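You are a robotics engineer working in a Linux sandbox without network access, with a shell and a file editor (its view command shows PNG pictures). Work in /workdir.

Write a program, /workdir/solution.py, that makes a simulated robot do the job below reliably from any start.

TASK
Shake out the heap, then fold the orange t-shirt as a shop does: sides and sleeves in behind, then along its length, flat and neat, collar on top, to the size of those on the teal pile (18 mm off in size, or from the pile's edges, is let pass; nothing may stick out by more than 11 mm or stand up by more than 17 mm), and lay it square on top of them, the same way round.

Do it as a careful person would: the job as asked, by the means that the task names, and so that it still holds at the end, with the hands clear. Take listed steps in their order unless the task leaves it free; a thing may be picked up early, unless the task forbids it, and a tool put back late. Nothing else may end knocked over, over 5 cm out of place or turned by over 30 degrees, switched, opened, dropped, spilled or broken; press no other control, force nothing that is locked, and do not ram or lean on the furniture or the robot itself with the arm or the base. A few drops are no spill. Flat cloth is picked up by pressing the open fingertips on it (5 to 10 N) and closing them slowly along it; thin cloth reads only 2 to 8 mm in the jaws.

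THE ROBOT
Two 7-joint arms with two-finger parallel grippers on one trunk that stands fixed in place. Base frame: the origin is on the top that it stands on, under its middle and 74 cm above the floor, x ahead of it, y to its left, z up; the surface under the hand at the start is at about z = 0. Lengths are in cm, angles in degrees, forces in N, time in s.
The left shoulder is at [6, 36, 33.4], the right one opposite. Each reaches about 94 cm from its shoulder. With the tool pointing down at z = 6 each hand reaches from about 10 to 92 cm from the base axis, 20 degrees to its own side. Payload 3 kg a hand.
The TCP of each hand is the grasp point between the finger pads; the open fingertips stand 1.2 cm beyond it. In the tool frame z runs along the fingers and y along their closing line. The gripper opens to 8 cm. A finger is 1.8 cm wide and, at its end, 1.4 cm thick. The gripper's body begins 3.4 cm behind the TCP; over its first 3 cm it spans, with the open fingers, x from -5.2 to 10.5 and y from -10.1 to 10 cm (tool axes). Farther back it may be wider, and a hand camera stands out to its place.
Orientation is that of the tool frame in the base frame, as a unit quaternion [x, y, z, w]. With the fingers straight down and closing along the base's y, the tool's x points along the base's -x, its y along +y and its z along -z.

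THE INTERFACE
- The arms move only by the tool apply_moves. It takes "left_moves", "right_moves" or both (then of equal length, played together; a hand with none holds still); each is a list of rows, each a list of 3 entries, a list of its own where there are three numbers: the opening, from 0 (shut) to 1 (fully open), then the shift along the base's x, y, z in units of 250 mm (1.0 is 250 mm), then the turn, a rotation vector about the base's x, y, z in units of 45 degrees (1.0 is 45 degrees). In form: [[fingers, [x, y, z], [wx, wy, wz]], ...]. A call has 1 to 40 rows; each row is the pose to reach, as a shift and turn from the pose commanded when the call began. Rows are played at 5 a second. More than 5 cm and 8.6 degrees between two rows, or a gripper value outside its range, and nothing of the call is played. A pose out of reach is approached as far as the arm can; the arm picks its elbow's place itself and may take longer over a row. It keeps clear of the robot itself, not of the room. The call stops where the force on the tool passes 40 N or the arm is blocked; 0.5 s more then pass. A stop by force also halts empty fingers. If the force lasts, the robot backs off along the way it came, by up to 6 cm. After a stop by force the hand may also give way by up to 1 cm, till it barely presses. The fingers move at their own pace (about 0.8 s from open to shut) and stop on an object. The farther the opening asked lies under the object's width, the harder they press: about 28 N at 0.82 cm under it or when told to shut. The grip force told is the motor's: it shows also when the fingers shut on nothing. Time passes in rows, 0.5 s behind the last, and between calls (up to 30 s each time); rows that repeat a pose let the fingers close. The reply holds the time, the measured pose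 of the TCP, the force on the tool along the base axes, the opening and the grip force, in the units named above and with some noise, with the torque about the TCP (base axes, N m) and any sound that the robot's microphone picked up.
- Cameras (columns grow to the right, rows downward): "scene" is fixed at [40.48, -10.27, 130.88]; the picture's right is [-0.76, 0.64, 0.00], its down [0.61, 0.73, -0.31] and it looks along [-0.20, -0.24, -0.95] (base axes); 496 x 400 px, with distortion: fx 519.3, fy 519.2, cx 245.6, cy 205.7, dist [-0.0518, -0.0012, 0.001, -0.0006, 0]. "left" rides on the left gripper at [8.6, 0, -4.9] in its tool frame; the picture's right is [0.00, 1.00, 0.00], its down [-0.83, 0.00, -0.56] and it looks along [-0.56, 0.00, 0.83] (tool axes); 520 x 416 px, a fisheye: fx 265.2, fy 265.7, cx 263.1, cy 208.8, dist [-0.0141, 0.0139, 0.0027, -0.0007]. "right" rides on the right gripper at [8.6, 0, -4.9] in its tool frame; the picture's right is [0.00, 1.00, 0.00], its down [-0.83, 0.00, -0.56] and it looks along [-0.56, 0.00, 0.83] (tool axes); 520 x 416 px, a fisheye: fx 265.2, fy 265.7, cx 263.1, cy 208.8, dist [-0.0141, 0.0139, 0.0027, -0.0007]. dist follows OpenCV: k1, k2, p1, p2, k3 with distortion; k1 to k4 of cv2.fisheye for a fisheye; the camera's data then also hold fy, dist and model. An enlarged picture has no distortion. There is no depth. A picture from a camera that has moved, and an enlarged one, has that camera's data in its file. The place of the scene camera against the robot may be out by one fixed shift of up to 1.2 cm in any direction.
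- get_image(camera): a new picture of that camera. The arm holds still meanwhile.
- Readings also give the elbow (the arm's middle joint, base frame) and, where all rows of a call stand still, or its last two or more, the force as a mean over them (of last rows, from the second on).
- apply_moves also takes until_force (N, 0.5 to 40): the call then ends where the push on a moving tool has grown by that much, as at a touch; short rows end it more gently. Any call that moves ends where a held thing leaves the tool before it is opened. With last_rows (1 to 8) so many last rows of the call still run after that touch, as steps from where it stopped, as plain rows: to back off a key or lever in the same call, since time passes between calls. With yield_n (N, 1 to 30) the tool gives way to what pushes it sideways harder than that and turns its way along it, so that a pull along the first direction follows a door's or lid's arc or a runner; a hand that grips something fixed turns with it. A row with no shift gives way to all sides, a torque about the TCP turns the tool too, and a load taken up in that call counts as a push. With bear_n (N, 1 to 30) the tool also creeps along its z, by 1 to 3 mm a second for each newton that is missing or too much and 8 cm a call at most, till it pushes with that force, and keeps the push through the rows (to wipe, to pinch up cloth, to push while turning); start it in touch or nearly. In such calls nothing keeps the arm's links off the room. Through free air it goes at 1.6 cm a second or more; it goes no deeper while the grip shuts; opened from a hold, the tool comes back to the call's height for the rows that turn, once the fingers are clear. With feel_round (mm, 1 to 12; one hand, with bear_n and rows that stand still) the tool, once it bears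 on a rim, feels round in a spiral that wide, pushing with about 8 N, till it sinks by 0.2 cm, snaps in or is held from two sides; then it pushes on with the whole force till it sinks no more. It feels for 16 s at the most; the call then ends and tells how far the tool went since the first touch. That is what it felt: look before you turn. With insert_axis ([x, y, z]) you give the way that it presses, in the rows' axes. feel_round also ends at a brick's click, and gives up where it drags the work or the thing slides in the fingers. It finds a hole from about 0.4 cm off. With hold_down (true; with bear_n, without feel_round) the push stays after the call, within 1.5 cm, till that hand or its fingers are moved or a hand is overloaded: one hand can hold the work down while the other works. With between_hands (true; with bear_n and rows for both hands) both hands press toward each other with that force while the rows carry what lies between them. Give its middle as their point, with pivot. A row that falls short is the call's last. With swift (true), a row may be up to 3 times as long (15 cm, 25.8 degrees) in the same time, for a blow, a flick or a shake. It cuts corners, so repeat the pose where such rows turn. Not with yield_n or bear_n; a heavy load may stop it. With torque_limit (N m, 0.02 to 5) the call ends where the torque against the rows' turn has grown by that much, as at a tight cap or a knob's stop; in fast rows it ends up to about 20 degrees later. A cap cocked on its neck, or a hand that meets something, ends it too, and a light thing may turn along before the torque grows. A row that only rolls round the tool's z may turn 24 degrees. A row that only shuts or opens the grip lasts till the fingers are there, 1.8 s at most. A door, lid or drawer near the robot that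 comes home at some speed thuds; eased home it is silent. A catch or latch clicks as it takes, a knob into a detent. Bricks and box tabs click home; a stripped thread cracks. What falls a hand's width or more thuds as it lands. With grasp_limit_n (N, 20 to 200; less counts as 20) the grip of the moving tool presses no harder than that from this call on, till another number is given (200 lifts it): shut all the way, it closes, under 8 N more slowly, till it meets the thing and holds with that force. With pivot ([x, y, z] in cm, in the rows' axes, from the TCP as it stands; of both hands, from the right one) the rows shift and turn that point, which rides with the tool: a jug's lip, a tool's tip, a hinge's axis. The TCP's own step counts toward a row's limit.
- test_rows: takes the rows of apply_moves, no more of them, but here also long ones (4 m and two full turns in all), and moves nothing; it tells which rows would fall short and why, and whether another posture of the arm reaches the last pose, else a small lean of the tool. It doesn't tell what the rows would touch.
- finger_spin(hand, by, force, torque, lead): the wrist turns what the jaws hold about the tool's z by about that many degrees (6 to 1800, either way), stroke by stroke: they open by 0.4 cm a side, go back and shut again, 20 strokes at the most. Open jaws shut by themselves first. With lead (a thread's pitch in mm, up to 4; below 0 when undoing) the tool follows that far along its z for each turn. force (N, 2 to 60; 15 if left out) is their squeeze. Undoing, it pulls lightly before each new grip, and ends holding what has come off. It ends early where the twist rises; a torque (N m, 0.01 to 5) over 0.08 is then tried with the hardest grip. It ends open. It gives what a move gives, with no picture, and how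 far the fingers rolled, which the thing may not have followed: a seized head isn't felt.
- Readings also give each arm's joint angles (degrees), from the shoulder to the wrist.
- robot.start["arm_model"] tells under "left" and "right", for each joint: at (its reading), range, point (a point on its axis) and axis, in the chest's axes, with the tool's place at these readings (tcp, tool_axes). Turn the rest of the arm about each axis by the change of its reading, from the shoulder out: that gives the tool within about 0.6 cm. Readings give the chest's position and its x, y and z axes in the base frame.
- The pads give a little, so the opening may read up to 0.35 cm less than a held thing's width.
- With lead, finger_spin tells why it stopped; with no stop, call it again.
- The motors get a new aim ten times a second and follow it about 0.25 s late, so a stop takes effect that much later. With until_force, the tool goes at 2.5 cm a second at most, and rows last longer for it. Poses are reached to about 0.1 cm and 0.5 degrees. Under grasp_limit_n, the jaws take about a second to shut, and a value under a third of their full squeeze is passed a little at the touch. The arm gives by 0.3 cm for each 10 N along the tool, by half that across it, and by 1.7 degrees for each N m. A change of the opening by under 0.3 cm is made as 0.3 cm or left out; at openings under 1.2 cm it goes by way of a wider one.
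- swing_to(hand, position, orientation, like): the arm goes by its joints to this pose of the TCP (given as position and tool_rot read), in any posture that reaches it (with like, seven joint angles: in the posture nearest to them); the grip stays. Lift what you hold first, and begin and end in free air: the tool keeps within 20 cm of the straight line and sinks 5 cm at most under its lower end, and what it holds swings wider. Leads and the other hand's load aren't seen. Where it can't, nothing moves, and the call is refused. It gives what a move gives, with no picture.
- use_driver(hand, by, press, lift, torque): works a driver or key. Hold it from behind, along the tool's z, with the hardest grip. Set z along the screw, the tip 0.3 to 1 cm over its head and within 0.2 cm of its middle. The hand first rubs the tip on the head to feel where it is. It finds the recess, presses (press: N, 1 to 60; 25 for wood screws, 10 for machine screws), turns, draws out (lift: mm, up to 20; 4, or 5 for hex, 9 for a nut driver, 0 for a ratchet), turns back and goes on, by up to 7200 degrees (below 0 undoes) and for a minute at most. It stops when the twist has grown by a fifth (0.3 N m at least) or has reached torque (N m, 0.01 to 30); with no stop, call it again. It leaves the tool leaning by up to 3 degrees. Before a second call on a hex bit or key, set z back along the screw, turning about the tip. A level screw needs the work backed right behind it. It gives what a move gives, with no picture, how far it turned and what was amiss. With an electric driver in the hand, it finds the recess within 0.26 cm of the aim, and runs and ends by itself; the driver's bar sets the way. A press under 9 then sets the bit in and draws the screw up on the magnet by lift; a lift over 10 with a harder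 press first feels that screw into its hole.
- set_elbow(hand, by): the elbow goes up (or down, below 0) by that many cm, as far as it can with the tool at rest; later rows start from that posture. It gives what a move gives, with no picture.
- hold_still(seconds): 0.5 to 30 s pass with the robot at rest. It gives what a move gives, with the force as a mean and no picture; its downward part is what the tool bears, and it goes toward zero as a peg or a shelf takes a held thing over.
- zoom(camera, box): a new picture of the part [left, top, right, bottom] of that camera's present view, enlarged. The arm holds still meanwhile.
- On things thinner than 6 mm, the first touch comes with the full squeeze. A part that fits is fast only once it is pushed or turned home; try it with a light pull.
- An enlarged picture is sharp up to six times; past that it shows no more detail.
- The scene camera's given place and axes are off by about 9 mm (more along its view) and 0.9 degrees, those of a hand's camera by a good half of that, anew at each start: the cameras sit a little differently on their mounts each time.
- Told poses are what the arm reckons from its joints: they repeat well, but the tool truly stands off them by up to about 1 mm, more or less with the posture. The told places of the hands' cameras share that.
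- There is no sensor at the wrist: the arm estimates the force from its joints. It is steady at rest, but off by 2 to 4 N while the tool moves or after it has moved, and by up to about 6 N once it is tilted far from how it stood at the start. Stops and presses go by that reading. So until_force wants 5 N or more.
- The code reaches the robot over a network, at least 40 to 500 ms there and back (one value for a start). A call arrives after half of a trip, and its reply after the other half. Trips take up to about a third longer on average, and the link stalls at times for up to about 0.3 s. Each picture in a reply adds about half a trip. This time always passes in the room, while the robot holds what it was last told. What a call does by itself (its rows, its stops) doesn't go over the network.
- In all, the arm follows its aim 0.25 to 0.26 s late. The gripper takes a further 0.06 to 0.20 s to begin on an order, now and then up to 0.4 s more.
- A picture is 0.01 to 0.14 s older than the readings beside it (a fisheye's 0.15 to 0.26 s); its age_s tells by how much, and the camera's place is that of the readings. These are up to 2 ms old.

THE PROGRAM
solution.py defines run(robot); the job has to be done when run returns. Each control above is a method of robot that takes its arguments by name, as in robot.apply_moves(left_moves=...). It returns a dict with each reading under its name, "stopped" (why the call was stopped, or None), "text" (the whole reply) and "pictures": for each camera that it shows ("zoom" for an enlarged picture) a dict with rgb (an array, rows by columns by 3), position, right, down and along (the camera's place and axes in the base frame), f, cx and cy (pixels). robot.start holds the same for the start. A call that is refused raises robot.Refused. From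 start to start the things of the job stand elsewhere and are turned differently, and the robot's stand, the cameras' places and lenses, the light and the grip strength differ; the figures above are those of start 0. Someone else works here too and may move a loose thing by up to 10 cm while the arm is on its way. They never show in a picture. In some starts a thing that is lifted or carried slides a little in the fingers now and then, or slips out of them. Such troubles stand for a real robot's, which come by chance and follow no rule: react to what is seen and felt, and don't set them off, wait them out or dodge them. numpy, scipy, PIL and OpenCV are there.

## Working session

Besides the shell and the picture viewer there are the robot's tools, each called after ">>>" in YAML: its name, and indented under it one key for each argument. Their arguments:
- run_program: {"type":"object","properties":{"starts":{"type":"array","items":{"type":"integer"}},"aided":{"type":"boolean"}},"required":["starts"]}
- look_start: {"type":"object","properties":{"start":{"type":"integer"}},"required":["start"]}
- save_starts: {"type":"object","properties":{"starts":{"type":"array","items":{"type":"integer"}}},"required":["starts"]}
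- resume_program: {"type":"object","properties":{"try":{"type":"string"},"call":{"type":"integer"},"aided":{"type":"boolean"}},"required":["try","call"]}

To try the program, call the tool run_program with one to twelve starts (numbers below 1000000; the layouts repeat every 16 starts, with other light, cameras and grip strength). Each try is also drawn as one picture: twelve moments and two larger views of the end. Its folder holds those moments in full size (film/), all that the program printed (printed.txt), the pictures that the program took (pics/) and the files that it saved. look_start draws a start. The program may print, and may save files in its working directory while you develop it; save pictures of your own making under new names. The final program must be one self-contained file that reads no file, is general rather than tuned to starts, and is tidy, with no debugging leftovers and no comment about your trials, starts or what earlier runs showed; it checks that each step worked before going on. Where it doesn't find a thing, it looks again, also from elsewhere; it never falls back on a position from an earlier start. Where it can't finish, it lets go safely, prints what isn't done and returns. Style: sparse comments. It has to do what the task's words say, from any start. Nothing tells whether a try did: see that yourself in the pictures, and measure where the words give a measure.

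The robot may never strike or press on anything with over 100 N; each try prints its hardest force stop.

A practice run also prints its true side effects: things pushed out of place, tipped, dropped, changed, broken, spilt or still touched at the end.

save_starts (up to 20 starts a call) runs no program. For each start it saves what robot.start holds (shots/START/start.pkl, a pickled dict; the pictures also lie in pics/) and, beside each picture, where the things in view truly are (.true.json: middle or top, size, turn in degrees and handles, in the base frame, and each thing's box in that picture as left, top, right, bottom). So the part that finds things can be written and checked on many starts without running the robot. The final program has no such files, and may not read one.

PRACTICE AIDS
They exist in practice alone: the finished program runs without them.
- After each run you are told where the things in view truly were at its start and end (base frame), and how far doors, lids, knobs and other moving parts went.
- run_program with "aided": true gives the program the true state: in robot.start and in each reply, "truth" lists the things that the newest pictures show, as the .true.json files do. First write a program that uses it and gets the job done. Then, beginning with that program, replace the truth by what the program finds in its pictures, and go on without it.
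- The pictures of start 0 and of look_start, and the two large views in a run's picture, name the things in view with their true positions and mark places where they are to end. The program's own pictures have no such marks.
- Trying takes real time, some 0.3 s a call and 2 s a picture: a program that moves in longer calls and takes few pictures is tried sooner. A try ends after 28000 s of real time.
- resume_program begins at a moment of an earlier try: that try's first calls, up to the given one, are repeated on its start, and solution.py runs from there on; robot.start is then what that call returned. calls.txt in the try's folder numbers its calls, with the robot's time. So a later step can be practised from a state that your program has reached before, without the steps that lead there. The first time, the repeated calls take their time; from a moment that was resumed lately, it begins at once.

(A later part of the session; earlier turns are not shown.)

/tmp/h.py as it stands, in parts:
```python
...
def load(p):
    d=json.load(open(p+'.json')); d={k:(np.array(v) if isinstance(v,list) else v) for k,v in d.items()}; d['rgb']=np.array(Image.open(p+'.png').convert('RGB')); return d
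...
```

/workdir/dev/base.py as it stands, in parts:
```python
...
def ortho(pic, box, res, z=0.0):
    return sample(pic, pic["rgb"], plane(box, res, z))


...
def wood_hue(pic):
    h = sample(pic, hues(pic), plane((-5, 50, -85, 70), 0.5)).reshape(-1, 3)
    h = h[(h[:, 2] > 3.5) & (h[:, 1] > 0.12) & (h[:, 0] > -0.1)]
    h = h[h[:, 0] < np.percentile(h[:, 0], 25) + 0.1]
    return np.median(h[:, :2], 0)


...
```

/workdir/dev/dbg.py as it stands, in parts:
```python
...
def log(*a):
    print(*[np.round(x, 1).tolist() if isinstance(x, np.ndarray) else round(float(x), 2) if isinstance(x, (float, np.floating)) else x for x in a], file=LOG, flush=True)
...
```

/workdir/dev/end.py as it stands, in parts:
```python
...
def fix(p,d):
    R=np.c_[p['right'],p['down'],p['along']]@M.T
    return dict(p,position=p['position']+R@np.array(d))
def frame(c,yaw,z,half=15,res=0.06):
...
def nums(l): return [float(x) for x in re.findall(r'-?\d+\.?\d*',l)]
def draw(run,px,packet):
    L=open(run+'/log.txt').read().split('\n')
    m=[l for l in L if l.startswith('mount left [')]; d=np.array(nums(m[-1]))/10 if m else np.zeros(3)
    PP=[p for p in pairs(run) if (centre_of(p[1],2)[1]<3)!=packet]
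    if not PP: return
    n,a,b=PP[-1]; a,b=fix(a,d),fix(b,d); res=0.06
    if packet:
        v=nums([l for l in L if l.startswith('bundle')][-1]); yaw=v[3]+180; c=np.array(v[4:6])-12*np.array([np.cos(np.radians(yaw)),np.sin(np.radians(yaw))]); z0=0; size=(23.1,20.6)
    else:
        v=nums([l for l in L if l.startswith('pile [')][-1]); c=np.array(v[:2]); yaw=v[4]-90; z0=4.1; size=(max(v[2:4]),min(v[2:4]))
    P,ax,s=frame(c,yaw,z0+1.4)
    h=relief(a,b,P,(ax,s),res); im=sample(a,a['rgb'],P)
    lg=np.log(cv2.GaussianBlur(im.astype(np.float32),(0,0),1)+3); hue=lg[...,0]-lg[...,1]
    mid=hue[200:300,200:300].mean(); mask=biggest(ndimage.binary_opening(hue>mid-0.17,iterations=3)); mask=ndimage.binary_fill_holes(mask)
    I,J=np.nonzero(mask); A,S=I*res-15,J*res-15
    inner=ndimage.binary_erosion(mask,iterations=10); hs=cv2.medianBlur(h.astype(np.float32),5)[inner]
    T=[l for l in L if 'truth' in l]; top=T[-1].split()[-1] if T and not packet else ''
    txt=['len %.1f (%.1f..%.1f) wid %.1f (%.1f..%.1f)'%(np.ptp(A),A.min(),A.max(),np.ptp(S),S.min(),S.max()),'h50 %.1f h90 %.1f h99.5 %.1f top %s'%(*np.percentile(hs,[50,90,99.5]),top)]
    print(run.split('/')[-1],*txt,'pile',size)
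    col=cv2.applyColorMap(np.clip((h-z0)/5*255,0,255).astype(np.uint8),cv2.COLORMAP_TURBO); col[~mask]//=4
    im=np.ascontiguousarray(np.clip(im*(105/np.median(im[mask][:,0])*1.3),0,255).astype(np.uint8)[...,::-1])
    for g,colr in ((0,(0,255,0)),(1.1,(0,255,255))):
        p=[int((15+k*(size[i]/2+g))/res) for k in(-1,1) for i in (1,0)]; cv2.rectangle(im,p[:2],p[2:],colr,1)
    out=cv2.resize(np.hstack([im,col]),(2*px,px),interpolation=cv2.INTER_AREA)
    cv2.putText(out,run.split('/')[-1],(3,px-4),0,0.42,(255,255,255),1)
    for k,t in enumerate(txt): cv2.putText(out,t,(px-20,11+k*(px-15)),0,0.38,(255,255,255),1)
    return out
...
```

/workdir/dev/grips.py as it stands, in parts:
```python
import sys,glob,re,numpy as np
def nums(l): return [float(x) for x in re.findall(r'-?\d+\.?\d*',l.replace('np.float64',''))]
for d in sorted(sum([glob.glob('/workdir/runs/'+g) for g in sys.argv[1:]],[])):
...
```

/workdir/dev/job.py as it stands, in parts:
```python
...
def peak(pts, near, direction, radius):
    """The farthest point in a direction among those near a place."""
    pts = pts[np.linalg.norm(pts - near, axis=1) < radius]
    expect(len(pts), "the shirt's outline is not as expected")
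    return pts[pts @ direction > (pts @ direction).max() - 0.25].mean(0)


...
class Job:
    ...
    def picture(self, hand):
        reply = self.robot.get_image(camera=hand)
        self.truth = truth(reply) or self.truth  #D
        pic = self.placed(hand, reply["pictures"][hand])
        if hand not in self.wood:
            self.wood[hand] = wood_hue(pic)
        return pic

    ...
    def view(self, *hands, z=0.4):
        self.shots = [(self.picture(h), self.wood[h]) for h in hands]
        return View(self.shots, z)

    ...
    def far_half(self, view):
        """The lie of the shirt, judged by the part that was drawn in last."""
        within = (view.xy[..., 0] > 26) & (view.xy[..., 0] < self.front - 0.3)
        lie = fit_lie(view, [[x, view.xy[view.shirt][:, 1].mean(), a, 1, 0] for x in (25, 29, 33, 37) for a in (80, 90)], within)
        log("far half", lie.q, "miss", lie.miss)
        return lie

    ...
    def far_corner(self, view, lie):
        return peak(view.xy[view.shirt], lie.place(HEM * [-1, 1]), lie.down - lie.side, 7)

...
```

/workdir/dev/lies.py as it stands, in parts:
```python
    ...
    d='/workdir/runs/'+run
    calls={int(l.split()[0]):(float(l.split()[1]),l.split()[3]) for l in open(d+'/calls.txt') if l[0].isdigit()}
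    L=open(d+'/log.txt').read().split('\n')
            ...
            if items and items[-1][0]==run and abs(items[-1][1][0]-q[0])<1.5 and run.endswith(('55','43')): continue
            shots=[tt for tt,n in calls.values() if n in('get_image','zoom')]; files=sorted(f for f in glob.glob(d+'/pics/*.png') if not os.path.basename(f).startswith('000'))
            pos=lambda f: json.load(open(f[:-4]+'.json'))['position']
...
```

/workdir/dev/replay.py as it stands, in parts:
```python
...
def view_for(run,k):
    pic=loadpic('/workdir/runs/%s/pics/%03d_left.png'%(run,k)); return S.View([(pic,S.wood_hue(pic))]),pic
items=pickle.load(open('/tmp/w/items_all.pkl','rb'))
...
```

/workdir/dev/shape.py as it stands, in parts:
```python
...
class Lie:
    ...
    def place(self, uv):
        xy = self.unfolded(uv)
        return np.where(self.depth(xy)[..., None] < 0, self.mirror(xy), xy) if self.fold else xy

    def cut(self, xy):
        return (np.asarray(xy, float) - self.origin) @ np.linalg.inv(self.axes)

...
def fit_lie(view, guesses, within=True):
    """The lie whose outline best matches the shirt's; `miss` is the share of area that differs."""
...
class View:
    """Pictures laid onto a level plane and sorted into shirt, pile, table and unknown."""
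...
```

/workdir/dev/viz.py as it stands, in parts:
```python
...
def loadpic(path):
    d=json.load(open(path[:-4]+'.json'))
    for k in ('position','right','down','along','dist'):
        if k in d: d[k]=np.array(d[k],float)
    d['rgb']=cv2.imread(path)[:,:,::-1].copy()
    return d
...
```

View /workdir/pics/a.png

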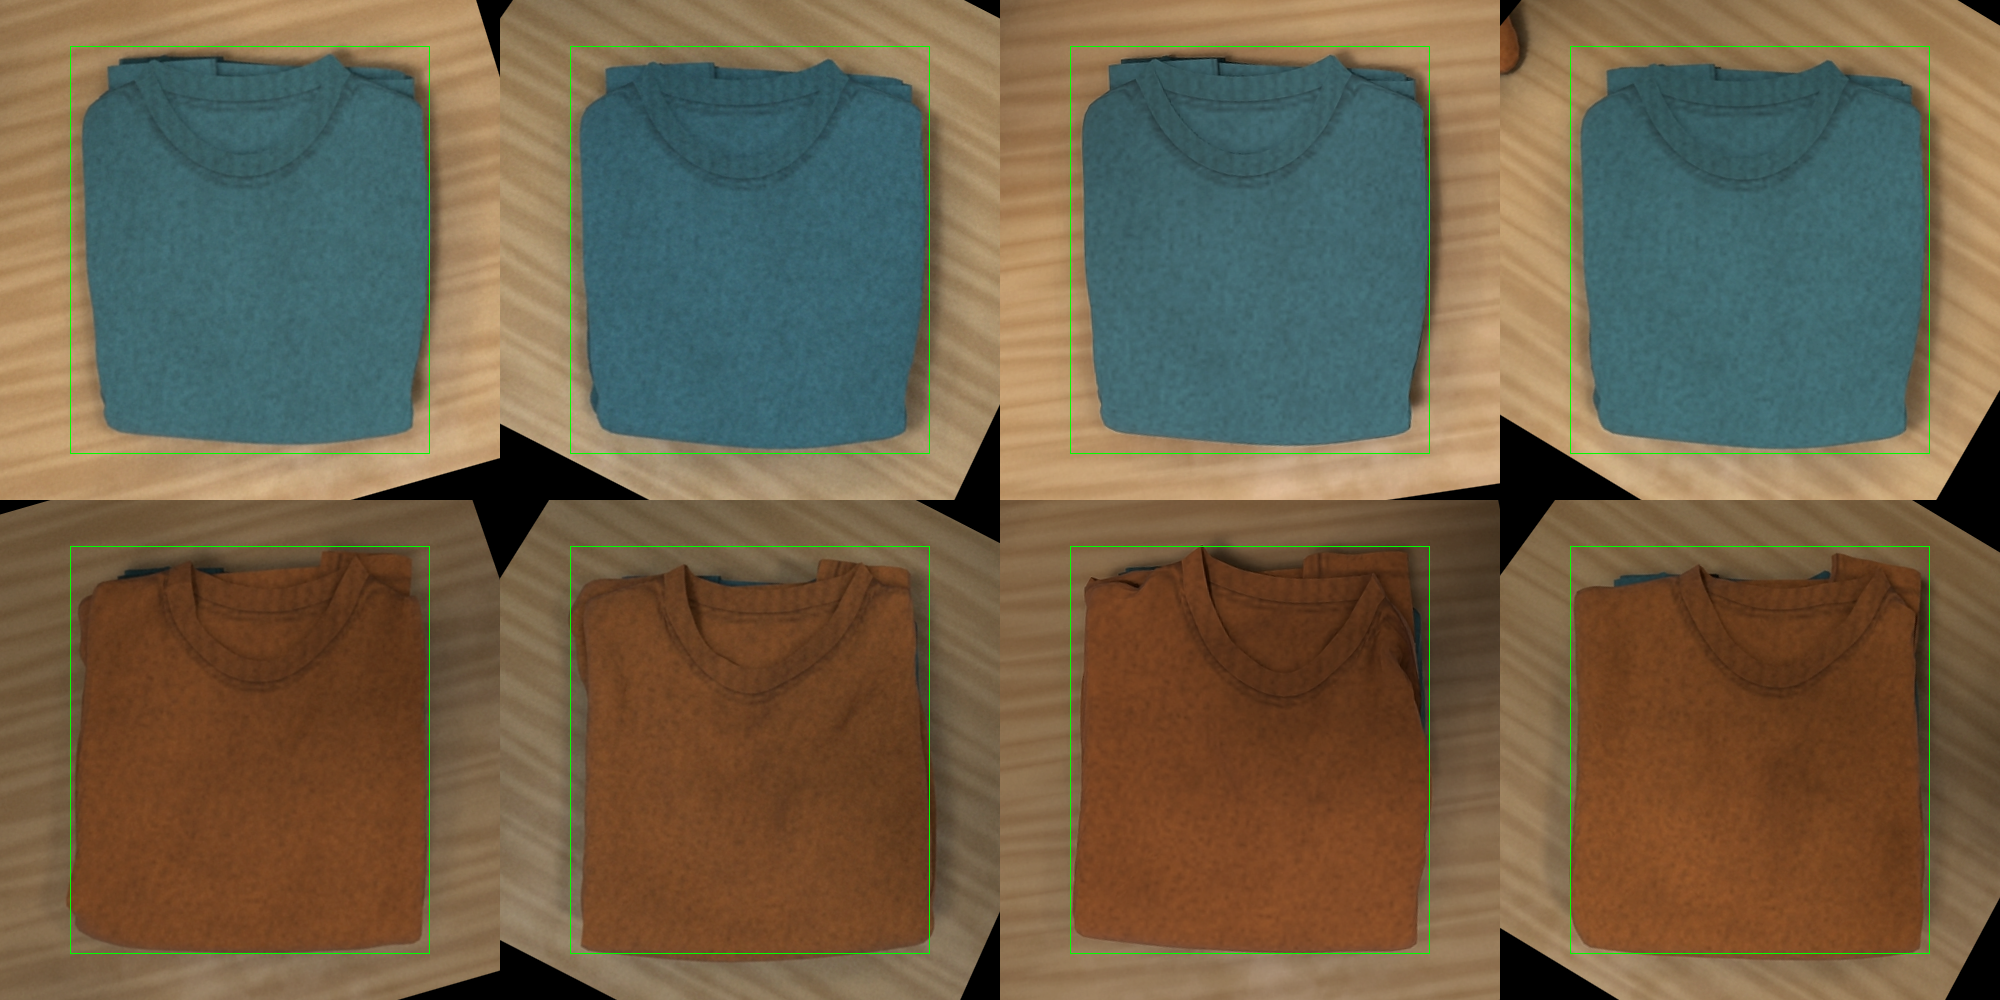

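```bash
cd /workdir; grep -n "a, b = lie.place(\[" dev/job_04[358].py dev/job_051.py dev/job.py; for r in 045 051 053; do echo == $r; python - $r <<'E'
import sys,glob,re,numpy as np
R=[]
for f in sorted(glob.glob('/workdir/runs/%s_*/log.txt'%sys.argv[1])):
    L=open(f).read().split('\n'); cor=fh=None; n=0
    for i,l in enumerate(L):
        v=lambda s:[float(x) for x in re.findall(r'-?\d+\.?\d*',s)]
        if l.startswith('corner'): cor=v(l)
        if l.startswith('far half'): fh=v(l)
        if l.startswith('flip grips'): fg=v(l.replace('float64',''))
        if l.startswith('half folded'):
            h=v(l); n+=1
            if h[7]<35: R.append(h[8:10]+cor[2:4]+[fh[2],fh[-1],n,h[2],h[5]]); print(f[-10:-8],n,'fold',h[8:10],'corner',cor[2:4],'fh',fh[:3],fh[-1],'lie',h[2],h[5])
R=np.array(R); print('mean',R.mean(0).round(2),'sd',R.std(0).round(2),'diff',(R[:,0]-R[:,1]).mean().round(2),(R[:,0]-R[:,1]).std().round(2)); print(np.corrcoef(R.T)[:2].round(2))
E
done
```

```text
dev/job_043.py:385:        a, b = lie.place([-V["flip_top"], 2.5]), corner + V["flip_hem"] * lie.side
dev/job_045.py:440:        a, b = lie.place([V["flip_top"] - self.width / 2, 2.5]), corner + (HEM[0] - self.width / 2 - V["flip_hem"]) * lie.side
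dev/job_048.py:440:        a, b = lie.place([V["flip_top"] - self.width / 2, 2.5]), corner + (HEM[0] - self.width / 2 - V["flip_hem"]) * lie.side
dev/job_051.py:448:        a, b = lie.place([0.15 - self.width / 2, 2.5]), corner + (HEM[0] - self.width / 2 - 0.45) * lie.side
dev/job.py:452:        a, b = lie.place([0.15 - self.width / 2, 2.5]), corner + (HEM[0] - self.width / 2 - 0.85) * lie.side
== 045
44 1 fold [10.0, 8.9] corner [-15.5, 47.8] fh [30.1, 36.9, 87.6] 0.01 lie 85.0 -6.4
45 1 fold [9.3, 10.1] corner [-16.0, 47.4] fh [28.6, 37.4, 89.4] 0.01 lie 84.7 -3.8
46 1 fold [10.8, 9.7] corner [-15.6, 47.7] fh [29.5, 36.4, 87.8] 0.02 lie 83.9 -7.3
48 1 fold [8.1, 9.7] corner [-15.9, 47.4] fh [28.0, 38.7, 94.6] 0.02 lie 84.3 -4.8
49 1 fold [9.7, 9.9] corner [-17.6, 45.3] fh [28.7, 39.0, 88.9] 0.04 lie 82.8 -6.4
50 1 fold [11.1, 10.5] corner [-16.0, 47.9] fh [29.0, 39.0, 90.1] 0.02 lie 86.4 -4.3
51 1 fold [9.4, 9.6] corner [-15.9, 47.7] fh [29.2, 39.1, 92.7] 0.01 lie 87.1 -4.0
52 1 fold [11.2, 9.1] corner [-15.5, 47.6] fh [29.9, 38.8, 95.1] 0.03 lie 86.5 -5.9
52 2 fold [9.7, 8.3] corner [-16.3, 47.4] fh [29.8, 37.3, 86.5] 0.01 lie 85.8 -6.0
52 3 fold [9.5, 9.8] corner [-16.2, 47.6] fh [29.7, 38.5, 83.0] 0.01 lie 83.3 -6.6
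53 1 fold [10.3, 8.1] corner [-15.3, 47.8] fh [28.9, 36.7, 87.3] 0.01 lie 86.4 -6.7
54 1 fold [9.7, 10.5] corner [-15.8, 47.6] fh [32.8, 40.9, 96.2] 0.01 lie 81.6 -7.6
57 1 fold [7.3, 10.4] corner [-16.7, 46.2] fh [29.2, 40.7, 83.7] 0.04 lie 79.5 -6.1
57 2 fold [7.9, 10.4] corner [-16.9, 46.6] fh [29.1, 40.3, 88.6] 0.03 lie 82.7 -4.2
57 3 fold [9.8, 9.4] corner [-16.4, 47.5] fh [28.2, 38.5, 86.2] 0.01 lie 85.0 -5.4
mean [ 9.590e+00  9.630e+00 -1.611e+01  4.730e+01  8.918e+01  2.000e-02
  1.400e+00  8.433e+01 -5.700e+00] sd [1.08 0.73 0.59 0.69 3.83 0.01 0.71 2.02 1.18] diff -0.04 1.51
[[ 1.   -0.36  0.49  0.51  0.2  -0.31 -0.11  0.64 -0.27]
 [-0.36  1.   -0.42 -0.33  0.16  0.39 -0.08 -0.59  0.26]]
== 051
56 1 fold [10.3, 8.9] corner [-15.6, 47.9] fh [30.1, 37.1, 88.2] 0.02 lie 89.4 -3.3
56 2 fold [10.2, 8.5] corner [-17.5, 46.0] fh [28.8, 37.0, 84.5] 0.03 lie 86.6 -5.3
58 1 fold [10.8, 9.0] corner [-15.7, 47.8] fh [28.3, 36.8, 91.8] 0.02 lie 86.8 -5.4
58 2 fold [11.2, 9.5] corner [-16.3, 47.9] fh [30.0, 38.0, 83.8] 0.02 lie 86.9 -6.0
59 1 fold [9.5, 9.6] corner [-16.0, 47.6] fh [28.5, 36.7, 85.3] 0.01 lie 83.8 -6.5
60 1 fold [11.6, 7.4] corner [-15.1, 48.2] fh [29.1, 35.1, 91.2] 0.04 lie 89.6 -5.2
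60 2 fold [10.5, 9.7] corner [-16.3, 47.7] fh [31.4, 38.3, 88.1] 0.01 lie 86.2 -5.5
60 3 fold [10.7, 8.6] corner [-16.1, 48.1] fh [30.6, 39.8, 86.5] 0.02 lie 86.9 -5.7
61 1 fold [11.1, 8.2] corner [-15.7, 47.9] fh [31.4, 38.6, 92.9] 0.02 lie 87.6 -4.9
62 1 fold [12.1, 10.2] corner [-15.9, 47.5] fh [31.5, 37.8, 95.3] 0.02 lie 88.4 -3.9
62 2 fold [10.0, 9.6] corner [-16.5, 47.6] fh [30.2, 37.0, 84.8] 0.01 lie 86.2 -4.8
63 1 fold [10.3, 9.6] corner [-15.8, 47.6] fh [30.6, 36.6, 87.3] 0.01 lie 85.8 -5.4
65 1 fold [10.0, 9.1] corner [-15.7, 47.1] fh [29.2, 36.2, 87.0] 0.02 lie 85.5 -5.8
66 1 fold [12.1, 8.8] corner [-13.6, 47.9] fh [29.0, 35.8, 99.3] 0.08 lie 88.1 -6.2
66 2 fold [11.5, 9.9] corner [-16.4, 47.6] fh [31.4, 36.5, 88.5] 0.01 lie 86.3 -6.1
73 1 fold [10.0, 7.7] corner [-15.3, 47.8] fh [28.6, 36.4, 89.6] 0.01 lie 90.5 -3.5
73 2 fold [9.6, 7.7] corner [-16.3, 47.5] fh [27.9, 36.5, 89.4] 0.01 lie 88.8 -4.8
mean [ 1.068e+01  8.940e+00 -1.587e+01  4.763e+01  8.903e+01  2.000e-02
  1.470e+00  8.726e+01 -5.190e+00] sd [0.79 0.81 0.77 0.48 3.97 0.02 0.61 1.65 0.89] diff 1.74 1.04
[[ 1.    0.15  0.44  0.33  0.67  0.59 -0.12  0.29 -0.09]
 [ 0.15  1.   -0.24 -0.11 -0.16 -0.24  0.07 -0.63 -0.27]]
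== 053
67 1 fold [11.1, 7.6] corner [-15.2, 48.3] fh [29.1, 34.9, 85.2] 0.03 lie 88.0 -6.4
68 1 fold [11.1, 8.6] corner [-15.5, 46.1] fh [29.1, 37.2, 94.3] 0.03 lie 86.3 -6.2
69 1 fold [12.1, 10.0] corner [-16.1, 47.2] fh [31.5, 34.8, 86.8] 0.03 lie 86.9 -6.5
70 3 fold [9.8, 10.3] corner [-16.3, 47.7] fh [30.3, 39.0, 88.5] 0.02 lie 85.1 -4.4
71 1 fold [9.1, 11.4] corner [-16.5, 47.2] fh [29.2, 36.2, 83.0] 0.02 lie 82.1 -5.7
71 2 fold [10.2, 10.5] corner [-16.3, 47.9] fh [29.9, 36.4, 83.8] 0.02 lie 85.8 -4.7
72 1 fold [11.1, 9.2] corner [-16.0, 47.8] fh [29.8, 35.0, 86.4] 0.01 lie 85.5 -6.7
74 1 fold [12.7, 9.1] corner [-15.2, 47.8] fh [31.5, 33.3, 86.4] 0.05 lie 89.5 -5.5
74 2 fold [9.6, 8.9] corner [-16.1, 47.5] fh [29.1, 37.3, 85.1] 0.02 lie 84.5 -6.6
76 1 fold [12.5, 8.9] corner [-14.7, 47.8] fh [29.5, 35.0, 91.8] 0.05 lie 89.5 -5.2
76 2 fold [11.4, 9.4] corner [-16.1, 47.7] fh [30.9, 37.6, 89.2] 0.01 lie 87.4 -5.1
77 1 fold [10.8, 10.8] corner [-16.3, 47.7] fh [32.4, 37.3, 86.7] 0.01 lie 86.4 -4.3
77 2 fold [10.8, 10.8] corner [-15.4, 47.4] fh [29.4, 38.4, 94.7] 0.04 lie 85.8 -4.3
79 1 fold [11.9, 9.3] corner [-14.0, 47.8] fh [28.4, 38.3, 97.7] 0.06 lie 89.8 -4.3
80 1 fold [10.4, 9.2] corner [-15.7, 47.6] fh [30.1, 38.1, 92.6] 0.02 lie 90.0 -2.2
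89 1 fold [10.5, 9.5] corner [-16.4, 47.6] fh [31.8, 39.6, 90.3] 0.01 lie 86.0 -5.3
mean [ 1.094e+01  9.590e+00 -1.574e+01  4.757e+01  8.891e+01  3.000e-02
  1.380e+00  8.679e+01 -5.210e+00] sd [0.99 0.94 0.67 0.46 4.15 0.02 0.6  2.1  1.15] diff 1.35 1.63
[[ 1.   -0.42  0.65  0.12  0.35  0.62 -0.43  0.76 -0.11]
 [-0.42  1.   -0.49 -0.13 -0.18 -0.23  0.29 -0.55  0.31]]
```

```bash
cd /workdir; grep -n "flip_top" dev/job_045.py dev/job_048.py | cut -c1-330; grep -h "^V\b\|variant\|flip_top" runs/045_start*/log.txt | cut -c1-260
```

```text
dev/job_045.py:440:        a, b = lie.place([V["flip_top"] - self.width / 2, 2.5]), corner + (HEM[0] - self.width / 2 - V["flip_hem"]) * lie.side
dev/job_045.py:777:V = dict(pull=2.0, hem_open=(4.3, 4.8, 5.3), hem_bite=3.5, hem_rolls=(4.5, 5.5), hem_both=0.2, flip_top=0.15, flip_hem=0.45, corner_in=1.8, slim_top=1.3, slim_hem=2.1, hem_gather=0.6, peek=0,
dev/job_048.py:440:        a, b = lie.place([V["flip_top"] - self.width / 2, 2.5]), corner + (HEM[0] - self.width / 2 - V["flip_hem"]) * lie.side
dev/job_048.py:785:V = dict(pull=2.0, hem_open=(4.3, 4.8, 5.3), hem_bite=3.5, hem_rolls=(4.5, 5.5), hem_both=0.2, flip_top=0.15, flip_hem=0.45, corner_in=1.8, slim_top=1.3, slim_hem=2.1, hem_gather=0.6, peek=0,
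```

```bash
cd /workdir/dev; sed -n '/def lay_inward/,/def collar_y/p;/def flip/,/def half_folded/p' job_045.py; sed -n 775,779p job_045.py; sed -n '/def half_folded/,/def open_out/p' job_045.py; grep -h "flip grips" ../runs/045_start4[456]/log.txt ../runs/053_start6[789]/log.txt | sed 's/np.float64//g'; grep -h "^laid" -B3 ../runs/045_start4[45]/log.txt ../runs/053_start6[78]/log.txt | cut -c1-140
```

```text
    def lay_inward(self, aims, span, doubt, y, x_right, x_left, shake):
        """Hang the shirt taut between both hands, shake it and draw it in over the table's edge."""
        def ways(*places):
            return {h: [([x + skew * SIDE[h] / 2, y + np.sqrt(span**2 - skew**2) * (h == "left"), z], aims[h]) for x, z, skew in places] for h in HANDS}

        log("span", span)
        self.go(**ways((44, 38, 0), *[(49, 45, 0)] * 4))
        span = self.tighten(doubt)
        self.go(**ways((49, 45, 0)))
        self.shake(*HANDS, depth=shake)
        say(self.arms.last, "shaken")
        x_left = max(x_left, SHOULDER["left"][0] + np.sqrt(max(0, 25**2 - (y + span - SHOULDER["left"][1]) ** 2)))
        x, skew, out = (x_right + x_left) / 2, x_left - x_right, self.front + 7
        self.go(step=3.5, **ways((out, 45, 0), (out, V["drag"], 0), (out, V["drag"], 0), (x + 5, 6, skew), (x, 3, skew)))
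        say(self.arms.last, "laid", True)

    def collar_y(self):
    def flip(self, view, lie):
        """Lift the shirt by the far fold line and lay it face down with that side folded in."""
        pts = view.xy[view.shirt]
        corner = self.far_corner(view, lie)
        a, b = lie.place([V["flip_top"] - self.width / 2, 2.5]), corner + (HEM[0] - self.width / 2 - V["flip_hem"]) * lie.side
        log("corner", corner, lie.cut(corner))
        down = unit(b - a)
        top, hem = ends(pts, a, down)
        top = top + 2.0 * down
        aims = {"right": pinch_aim("right", top, heading(down)), "left": (heading(down) - 90, 0)}
        log("flip grips", top, hem, aims)
        self.go(right=[(at(top, 12.4), aims["right"], 0.5)], left=[(at(hem, 12.4), aims["left"], 0.5)])
        for opening in V["hem_open"]:
            self.take_edges({"left": (hem, -down, aims["left"][0])}, opening, V["hem_rolls"], gap=opening - V["hem_bite"])
            if self.arms.last["left_opening"] > V["hem_both"]:
                break
            self.release("left", opening=0.5, away=(0, 1, 0))
        else:
            raise Setback("the fingers would not take both layers of the hem")
        self.pinched["left"] = hem - V["hem_bite"] * down, np.zeros(2)
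        self.take(above=6, right=(top, aims["right"]))
        self.lift(*HANDS)
        aims = {h: (aims[h][0] + 83 - heading(down), 0) for h in HANDS}
        self.lay_inward(aims, self.span() - 1, 8, self.collar_y() + 3.5, 16.5, 21.5, 5)
        self.release(*HANDS)

    def half_folded(self, view):


V = dict(pull=2.0, hem_open=(4.3, 4.8, 5.3), hem_bite=3.5, hem_rolls=(4.5, 5.5), hem_both=0.2, flip_top=0.15, flip_hem=0.45, corner_in=1.8, slim_top=1.3, slim_hem=2.1, hem_gather=0.6, peek=0,
         drop=2.8, drag=14, inset_u=2.6, shoulder_open=3.8, shoulder_rolls=(4.5, 5.5), over=2.1, aside=0.3, out=1.6, up=2.3,
         roll_left=40, roll_right=6, hang=16.5, side_open=(3.9, 4.6, 5.2), both=0.5, spread=0.0, land=-0.9, fold_loss=1.0, stereo=1, limit=340)
    def half_folded(self, view):
        """The lie of the shirt if it is flat with the near side folded in, else None."""
        y = view.xy[view.shirt][:, 1].mean()
        lie = fit_lie(view, True, view.xy[..., 0] < self.front - 0.3, [[x, y, a, 1, 0, -7, 18 - x] for x in (26, 29, 32) for a in (76, 83, 90)])
        folds = lie.depth(lie.unfolded([[0, 2], [0, LENGTH]])) - self.width / 2
        gaps = [np.linalg.norm(view.xy[view.shirt] - p, axis=1).min() for p in lie.place([NECK, NECK * [-1, 1], HEM * [-1, 1]])]
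        log("half folded", lie.q, "miss", round(lie.miss * 1000), "fold at", folds + self.width / 2, "gaps", np.array(gaps))
        if lie.miss < 0.04 and max(gaps[:2]) < 0.8 and gaps[2] < 1.3 and np.all(np.abs(folds + 0.8) < 1.6) or lie.miss < 0.07 and self.late():
            return lie

    def open_out(self, view):
flip grips [40.1, 17.2] [41.2, 60.6] {'right': ((88.63785898819026), (0.0)), 'left': ((-1.3621410118097543), 0)}
flip grips [38.8, 18.0] [39.6, 60.6] {'right': ((89.01169610423452), (0.0)), 'left': ((-0.9883038957654975), 0)}
flip grips [39.3, 17.0] [40.5, 59.8] {'right': ((88.43907134116195), (0.0)), 'left': ((-1.5609286588380655), 0)}
flip grips [37.9, 15.4] [41.1, 57.4] {'right': ((85.6949512254975), (0.0)), 'left': ((-4.305048774502495), 0)}
flip grips [41.1, 19.4] [37.3, 61.2] {'right': ((95.2003484870512), (0.0)), 'left': ((5.200348487051215), 0)}
flip grips [41.0, 16.0] [43.7, 57.6] {'right': ((86.35564209325052), (0.0)), 'left': ((-3.6443579067494625), 0)}
span 42.8
taut 48.8 [0.3, 1.5, 2.3]
shaken real 732 sim 63.1 L [48.9, 59.6, 44.8] 0.4 [0.3, -0.6, -1.1] R [49.1, 11.0, 45.0] 0.31 [0.4, 2.3, -0.1] 
laid real 825 sim 69.4 L [21.9, 59.3, 2.9] 0.4 [1.3, -0.9, -1.7] R [16.6, 11.0, 2.9] 0.32 [0.3, 1.4, -0.3] 
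--
span 33.2
taut 43.2 [0.0, 0.4, 0.5, 1.4, 3.1]
shaken real 1221 sim 118.6 L [49.0, 61.9, 45.1] 0.18 [1.0, -0.7, -2.2] R [49.0, 19.6, 45.1] 0.28 [0.0, 3.9, 1.2] 
laid real 1293 sim 124.7 L [17.6, 62.0, 3.0] 0.18 [1.7, -1.7, 0.0] R [19.6, 19.6, 3.1] 0.28 [0.5, 4.4, -1.8] 
--
span 38.93
taut 44.93 [0.1, 0.7, 4.1]
shaken real 1670 sim 166.3 L [49.0, 60.6, 44.9] 0.33 [2.0, -0.4, 0.1] R [49.0, 17.0, 45.0] 0.39 [-0.9, 1.9, -1.4] 
laid real 1771 sim 172.6 L [21.5, 60.3, 3.0] 0.33 [1.7, 0.5, -0.5] R [16.5, 17.0, 3.0] 0.39 [0.7, 1.8, 1.0] 
--
span 40.8
taut 46.8 [0.4, 1.3, 2.1]
shaken real 596 sim 50.4 L [48.9, 57.7, 44.8] 0.39 [-1.2, -1.7, 0.5] R [48.9, 11.0, 45.1] 0.39 [0.2, 1.8, 0.1] 
laid real 685 sim 56.4 L [21.9, 57.3, 2.8] 0.39 [1.4, -2.6, 2.0] R [16.5, 11.0, 3.0] 0.39 [1.6, 1.4, 0.2] 
--
span 34.89
taut 42.89 [0.3, 0.5, 1.2, 3.3]
shaken real 892 sim 85.3 L [49.0, 61.5, 45.0] 0.2 [-2.0, -2.6, 1.0] R [49.0, 19.5, 45.2] 0.35 [0.0, 2.3, -1.1] 
laid real 957 sim 91.2 L [17.5, 61.4, 3.0] 0.2 [-1.2, -2.6, 0.8] R [19.5, 19.5, 3.1] 0.35 [1.1, 1.1, 0.7] 
--
span 38.12
taut 44.12 [0.0, 0.3, 2.6]
shaken real 1161 sim 120.2 L [49.0, 60.7, 45.0] 0.35 [-0.8, -2.7, 0.3] R [48.9, 17.0, 45.1] 0.35 [1.0, 2.7, -0.8] 
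laid real 1229 sim 126.2 L [21.4, 60.4, 2.9] 0.35 [-0.1, -1.6, 1.6] R [16.5, 17.0, 3.0] 0.35 [1.3, 1.2, -1.0] 
--
span 41.0
taut 49.0 [-0.1, 0.1, 0.7, 2.1]
shaken real 3002 sim 310.6 L [48.9, 59.9, 44.8] 0.35 [-1.0, -2.4, -0.2] R [49.0, 11.1, 45.1] 0.27 [0.0, 2.5, -0.4] 
laid real 3065 sim 316.6 L [21.9, 59.5, 2.9] 0.35 [0.1, -2.2, 1.1] R [16.5, 11.1, 3.0] 0.31 [2.4, 2.2, 0.6] 
--
span 41.4
taut 53.4 2.5
shaken real 585 sim 64.8 L [49.0, 64.1, 44.8] 0.34 [0.3, -2.7, -2.1] R [49.1, 11.0, 45.2] 0.3 [0.0, 1.2, 0.0] 
laid real 668 sim 71.3 L [21.8, 63.8, 2.8] 0.34 [0.0, -3.5, 0.3] R [16.6, 11.0, 3.2] 0.32 [2.2, 0.7, -1.4] 
--
span 36.49
taut 42.49 3.5
shaken real 920 sim 109.3 L [49.0, 59.3, 45.0] 0.27 [-1.3, -0.2, -0.4] R [49.0, 17.8, 45.1] 0.32 [-0.3, -0.3, -1.2] 
laid real 1003 sim 115.6 L [17.5, 59.1, 3.0] 0.26 [0.4, -1.5, 1.9] R [21.9, 17.8, 3.0] 0.32 [3.0, 0.4, -2.6] 
--
span 37.71
taut 43.71 4.6
shaken real 1286 sim 157.7 L [49.0, 59.1, 45.0] 0.36 [0.8, -3.6, -0.1] R [49.0, 17.0, 45.1] 0.39 [1.0, -0.7, -2.6] 
laid real 1361 sim 164.2 L [21.4, 58.7, 3.0] 0.36 [0.4, -0.9, 1.6] R [16.6, 17.0, 3.0] 0.39 [2.4, -2.2, -2.0] 
--
span 40.4
taut 44.4 1.9
shaken real 616 sim 58.3 L [49.0, 55.4, 44.8] 0.48 [0.3, -2.0, 0.5] R [49.1, 11.0, 45.0] 0.38 [0.9, 1.4, 1.1] 
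laid real 709 sim 64.6 L [22.0, 55.1, 2.8] 0.48 [0.0, -2.9, 0.8] R [16.5, 11.0, 3.0] 0.38 [1.7, 0.8, -0.4] 
--
span 36.88
taut 42.88 1.7
shaken real 985 sim 107.6 L [49.0, 60.6, 45.0] 0.22 [0.4, -2.7, 0.6] R [49.0, 17.9, 45.2] 0.32 [0.8, 2.2, 0.1] 
laid real 1057 sim 113.6 L [17.4, 60.4, 3.0] 0.22 [-0.6, -2.3, 1.2] R [22.0, 17.9, 3.0] 0.32 [1.8, 0.2, 0.0] 
--
span 37.48
taut 41.48 1.8
shaken real 1349 sim 151.6 L [49.1, 58.4, 45.0] 0.32 [1.1, -3.3, -0.7] R [49.0, 17.1, 45.0] 0.4 [1.0, 1.9, 0.4] 
laid real 1422 sim 158.2 L [21.6, 58.1, 3.0] 0.32 [-0.2, -4.4, 1.0] R [16.5, 17.0, 3.0] 0.4 [1.5, 0.5, 0.8] 
```

```bash
cd /workdir; cat > /tmp/w/flipreg.py <<'E'
import sys,os,glob,json,re,pickle; sys.path.insert(0,'/workdir/dev')
from replay import S,loadpic,np,cv2
from end import fix,nums
R=[]; ims=[]
for d in sorted(glob.glob('/workdir/runs/051_*')+glob.glob('/workdir/runs/053_*')):
    calls=[(float(l.split()[1]),l.split()[3]) for l in open(d+'/calls.txt') if l[0].isdigit()]
    L=open(d+'/log.txt').read().split('\n')
    m=[l for l in L if l.startswith('mount left [')]; md=np.array(nums(m[-1]))/10 if m else np.zeros(3)
    shots=[tt for tt,n in calls if n in('get_image','zoom')]; files=sorted(f for f in glob.glob(d+'/pics/*.png') if not os.path.basename(f).startswith('000'))
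    pos=lambda f: json.load(open(f[:-4]+'.json'))['position']
    for i,l in enumerate(L):
        if l.startswith('MOVE flip'):
            t=float(l.split()[2]); hf=[x for x in L[i+1:] if x.startswith(('half folded','MOVE'))]
            if not hf or not hf[0].startswith('half'): continue
            h=nums(hf[0])
            if h[7]>=35: continue
            f=[f for tt,f in zip(shots,files) if tt<=t+3 and f.endswith('left.png') and abs(pos(f)[1]-33)<3 and pos(f)[2]>45][-1]
            pic=fix(loadpic(f),md); view=S.View([(pic,S.wood_hue(pic))])
            j=object.__new__(S.Job); j.front=52.2; lie=j.far_half(view); pts=view.xy[view.shirt]
            c=lie.cut(j.far_corner(view,lie)); n=lie.cut(S.peak(pts,lie.place([-5.65,0]),-lie.down,3.5))
            uv=lie.cut(pts)
            def edge(u): return uv[np.abs(uv[:,0]-u)<0.4,1].min()
            def side(v): return uv[np.abs(uv[:,1]-v)<0.4,0].min()
            off=0.4*('053' in d)
            R.append([h[8],h[9]-off,c[0],n[0],n[1],edge(-10.6),edge(-16),side(24),side(33),side(42),lie.q[3],lie.q[4],lie.miss,lie.q[2]])
            im=S.ortho(pic,(14,56,6,66),0.16,0.5); im=np.clip(im*(100/np.median(im[im>8])),0,255).astype(np.uint8).copy()
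            for p in lie.place(np.vstack([np.linspace(a,b,20) for a,b in zip(S.CUT,np.roll(S.CUT,-1,0))])): cv2.circle(im,(int((p[1]-6)/0.16),int((p[0]-14)/0.16)),1,(0,255,0),-1)
            im=np.ascontiguousarray(im[...,::-1]); cv2.putText(im,'%s top %.1f hem %.1f'%(d[-2:],h[8],h[9]-off),(5,15),0,0.5,(255,255,255),1); ims.append((h[8],im))
R=np.array(R); np.save('/tmp/w/R.npy',R); np.set_printoptions(linewidth=200,suppress=True)
print('top hem corner_u neck_u neck_v e10 e16 s24 s33 s42 scale shear miss ang'); print(R.mean(0).round(2)); print(R.std(0).round(2)); print(np.corrcoef(R.T)[:2].round(2))
ims=[i for _,i in sorted(ims,key=lambda x:x[0])]; ims=ims[:5]+ims[-10:]
cv2.imwrite('/workdir/pics/a.png',np.vstack([np.hstack(ims[i:i+5]) for i in (0,5,10)]))
E
python /tmp/w/flipreg.py
```

```text
top hem corner_u neck_u neck_v e10 e16 s24 s33 s42 scale shear miss ang
[ 10.81   9.06 -15.82  -4.24   0.34   2.59   4.47 -17.34 -17.11 -16.57   1.     0.     0.02  89.  ]
[0.9  0.89 0.74 0.93 0.43 0.35 0.19 0.32 0.15 0.38 0.01 0.01 0.02 4.09]
[[ 1.   -0.16  0.52  0.72  0.55  0.62 -0.14 -0.46 -0.25  0.52 -0.49  0.38  0.63  0.49]
 [-0.16  1.   -0.34  0.14 -0.16 -0.13  0.    0.03  0.18 -0.08  0.24 -0.02 -0.14 -0.18]]
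```

View /workdir/pics/a.png

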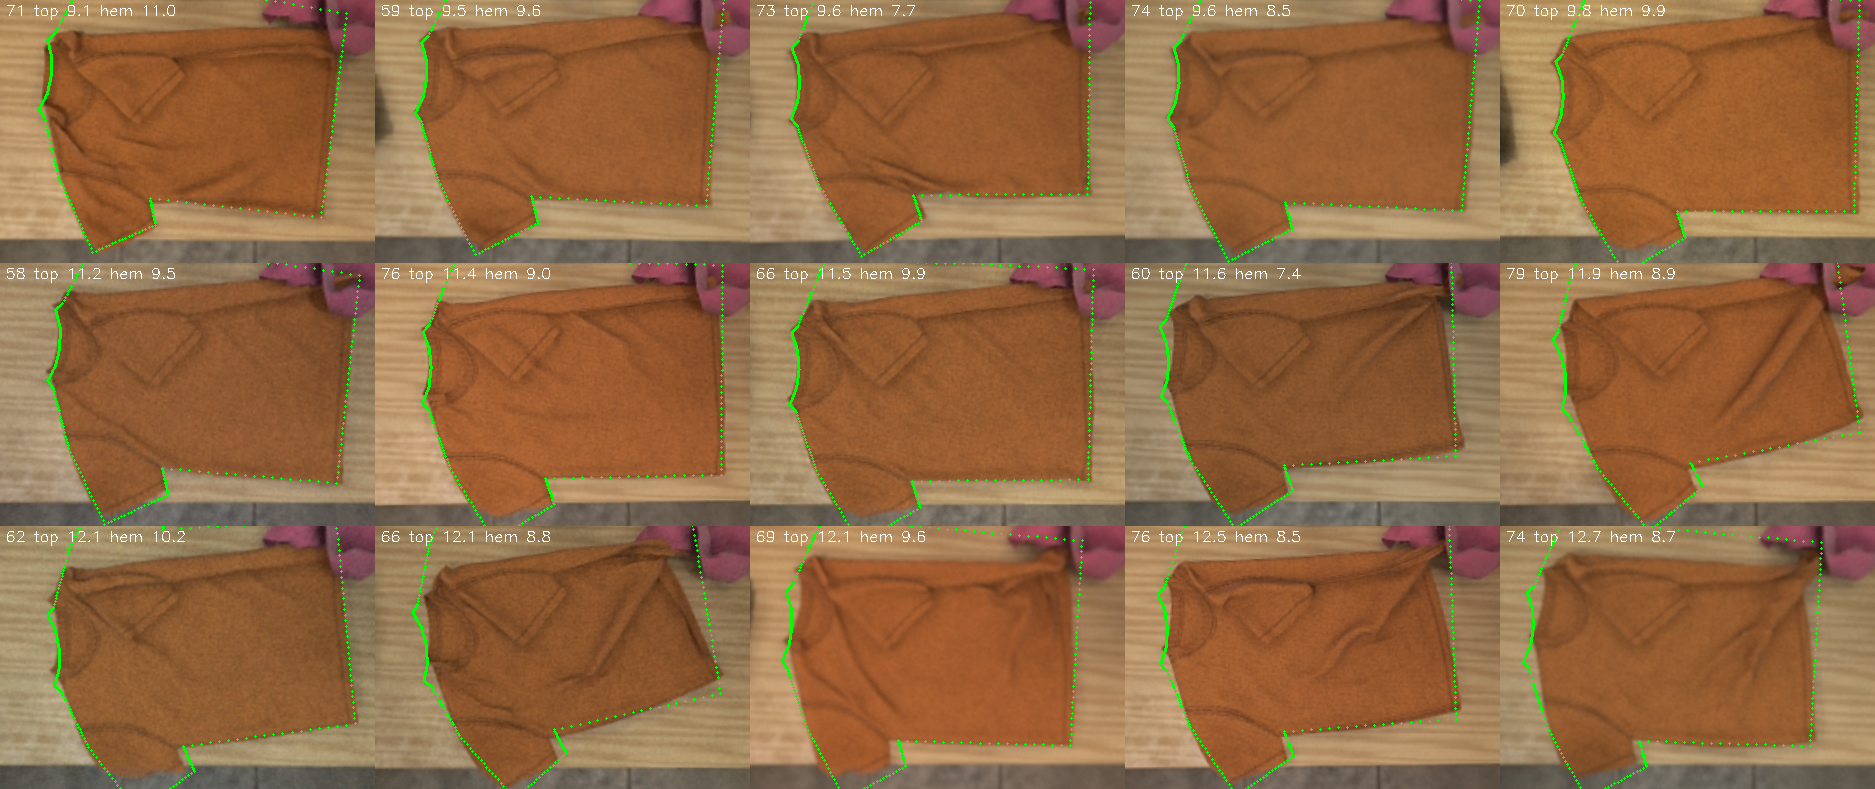

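```bash
cd /workdir; python - <<'E'
s=open('/tmp/w/flipreg.py').read()
s=s.replace("            off=0.4","""            a=lie.place([-10.6,2.5]); alt=[]
            C=lie.cut(view.xy)
            for vmax,umax in ((24,0),(24,4),(14,2),(14,-2),(9,3),(30,2)):
                l2=S.fit_lie(view,[lie.q],(C[...,1]<vmax)&(C[...,0]<umax)&(view.xy[...,0]<51.9)); alt.append(-l2.cut(a)[0])
                if (vmax,umax)==(24,4): show=l2
            l2=S.fit_lie(view,[lie.q],(C[...,1]>30)&(C[...,0]<-2)&(view.xy[...,0]<51.9)); b=j.far_corner(view,lie)+5*lie.side; alt.append(-l2.cut(b)[0])
            A.append(alt); lie0=lie
            off=0.4""").replace("R=[]; ims","A=[]; R=[]; ims").replace("for p in lie.place(np.vstack","for p in show.place(np.vstack")
s+="""
A=np.array(A); print(A.mean(0).round(2),A.std(0).round(2))
for k in range(A.shape[1]):
    y=R[:,0 if k<6 else 1]; p=np.polyfit(A[:,k],y,1); print(k,p.round(2),'resid',(y-np.polyval(p,A[:,k])).std().round(2),'1:1',(y-A[:,k]).mean().round(2),(y-A[:,k]).std().round(2))
k=3; p=np.polyfit(R[:,3],R[:,0],1); print('neck',p,(R[:,0]-np.polyval(p,R[:,3])).std())
"""
open('/tmp/w/flipreg2.py','w').write(s)
E
python /tmp/w/flipreg2.py
```

```text
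top hem corner_u neck_u neck_v e10 e16 s24 s33 s42 scale shear miss ang
[ 10.81   9.06 -15.82  -4.24   0.34   2.59   4.47 -17.34 -17.11 -16.57   1.     0.     0.02  89.  ]
[0.9  0.89 0.74 0.93 0.43 0.35 0.19 0.32 0.15 0.38 0.01 0.01 0.02 4.09]
[[ 1.   -0.16  0.52  0.72  0.55  0.62 -0.14 -0.46 -0.25  0.52 -0.49  0.38  0.63  0.49]
 [-0.16  1.   -0.34  0.14 -0.16 -0.13  0.    0.03  0.18 -0.08  0.24 -0.02 -0.14 -0.18]]
[11.58 11.46 11.78 11.52 11.87 11.5  11.26] [1.   1.05 1.13 0.76 1.06 1.03 0.26]
0 [0.72 2.48] resid 0.54 1:1 -0.77 0.61
1 [0.71 2.62] resid 0.5 1:1 -0.65 0.58
2 [0.49 5.  ] resid 0.71 1:1 -0.97 0.91
3 [0.53 4.68] resid 0.81 1:1 -0.71 0.88
4 [0.61 3.52] resid 0.63 1:1 -1.07 0.75
5 [0.7  2.79] resid 0.54 1:1 -0.69 0.62
6 [  1.84 -11.67] resid 0.75 1:1 -2.19 0.78
neck [ 0.69674863 13.75887833] 0.6224548279986815
```

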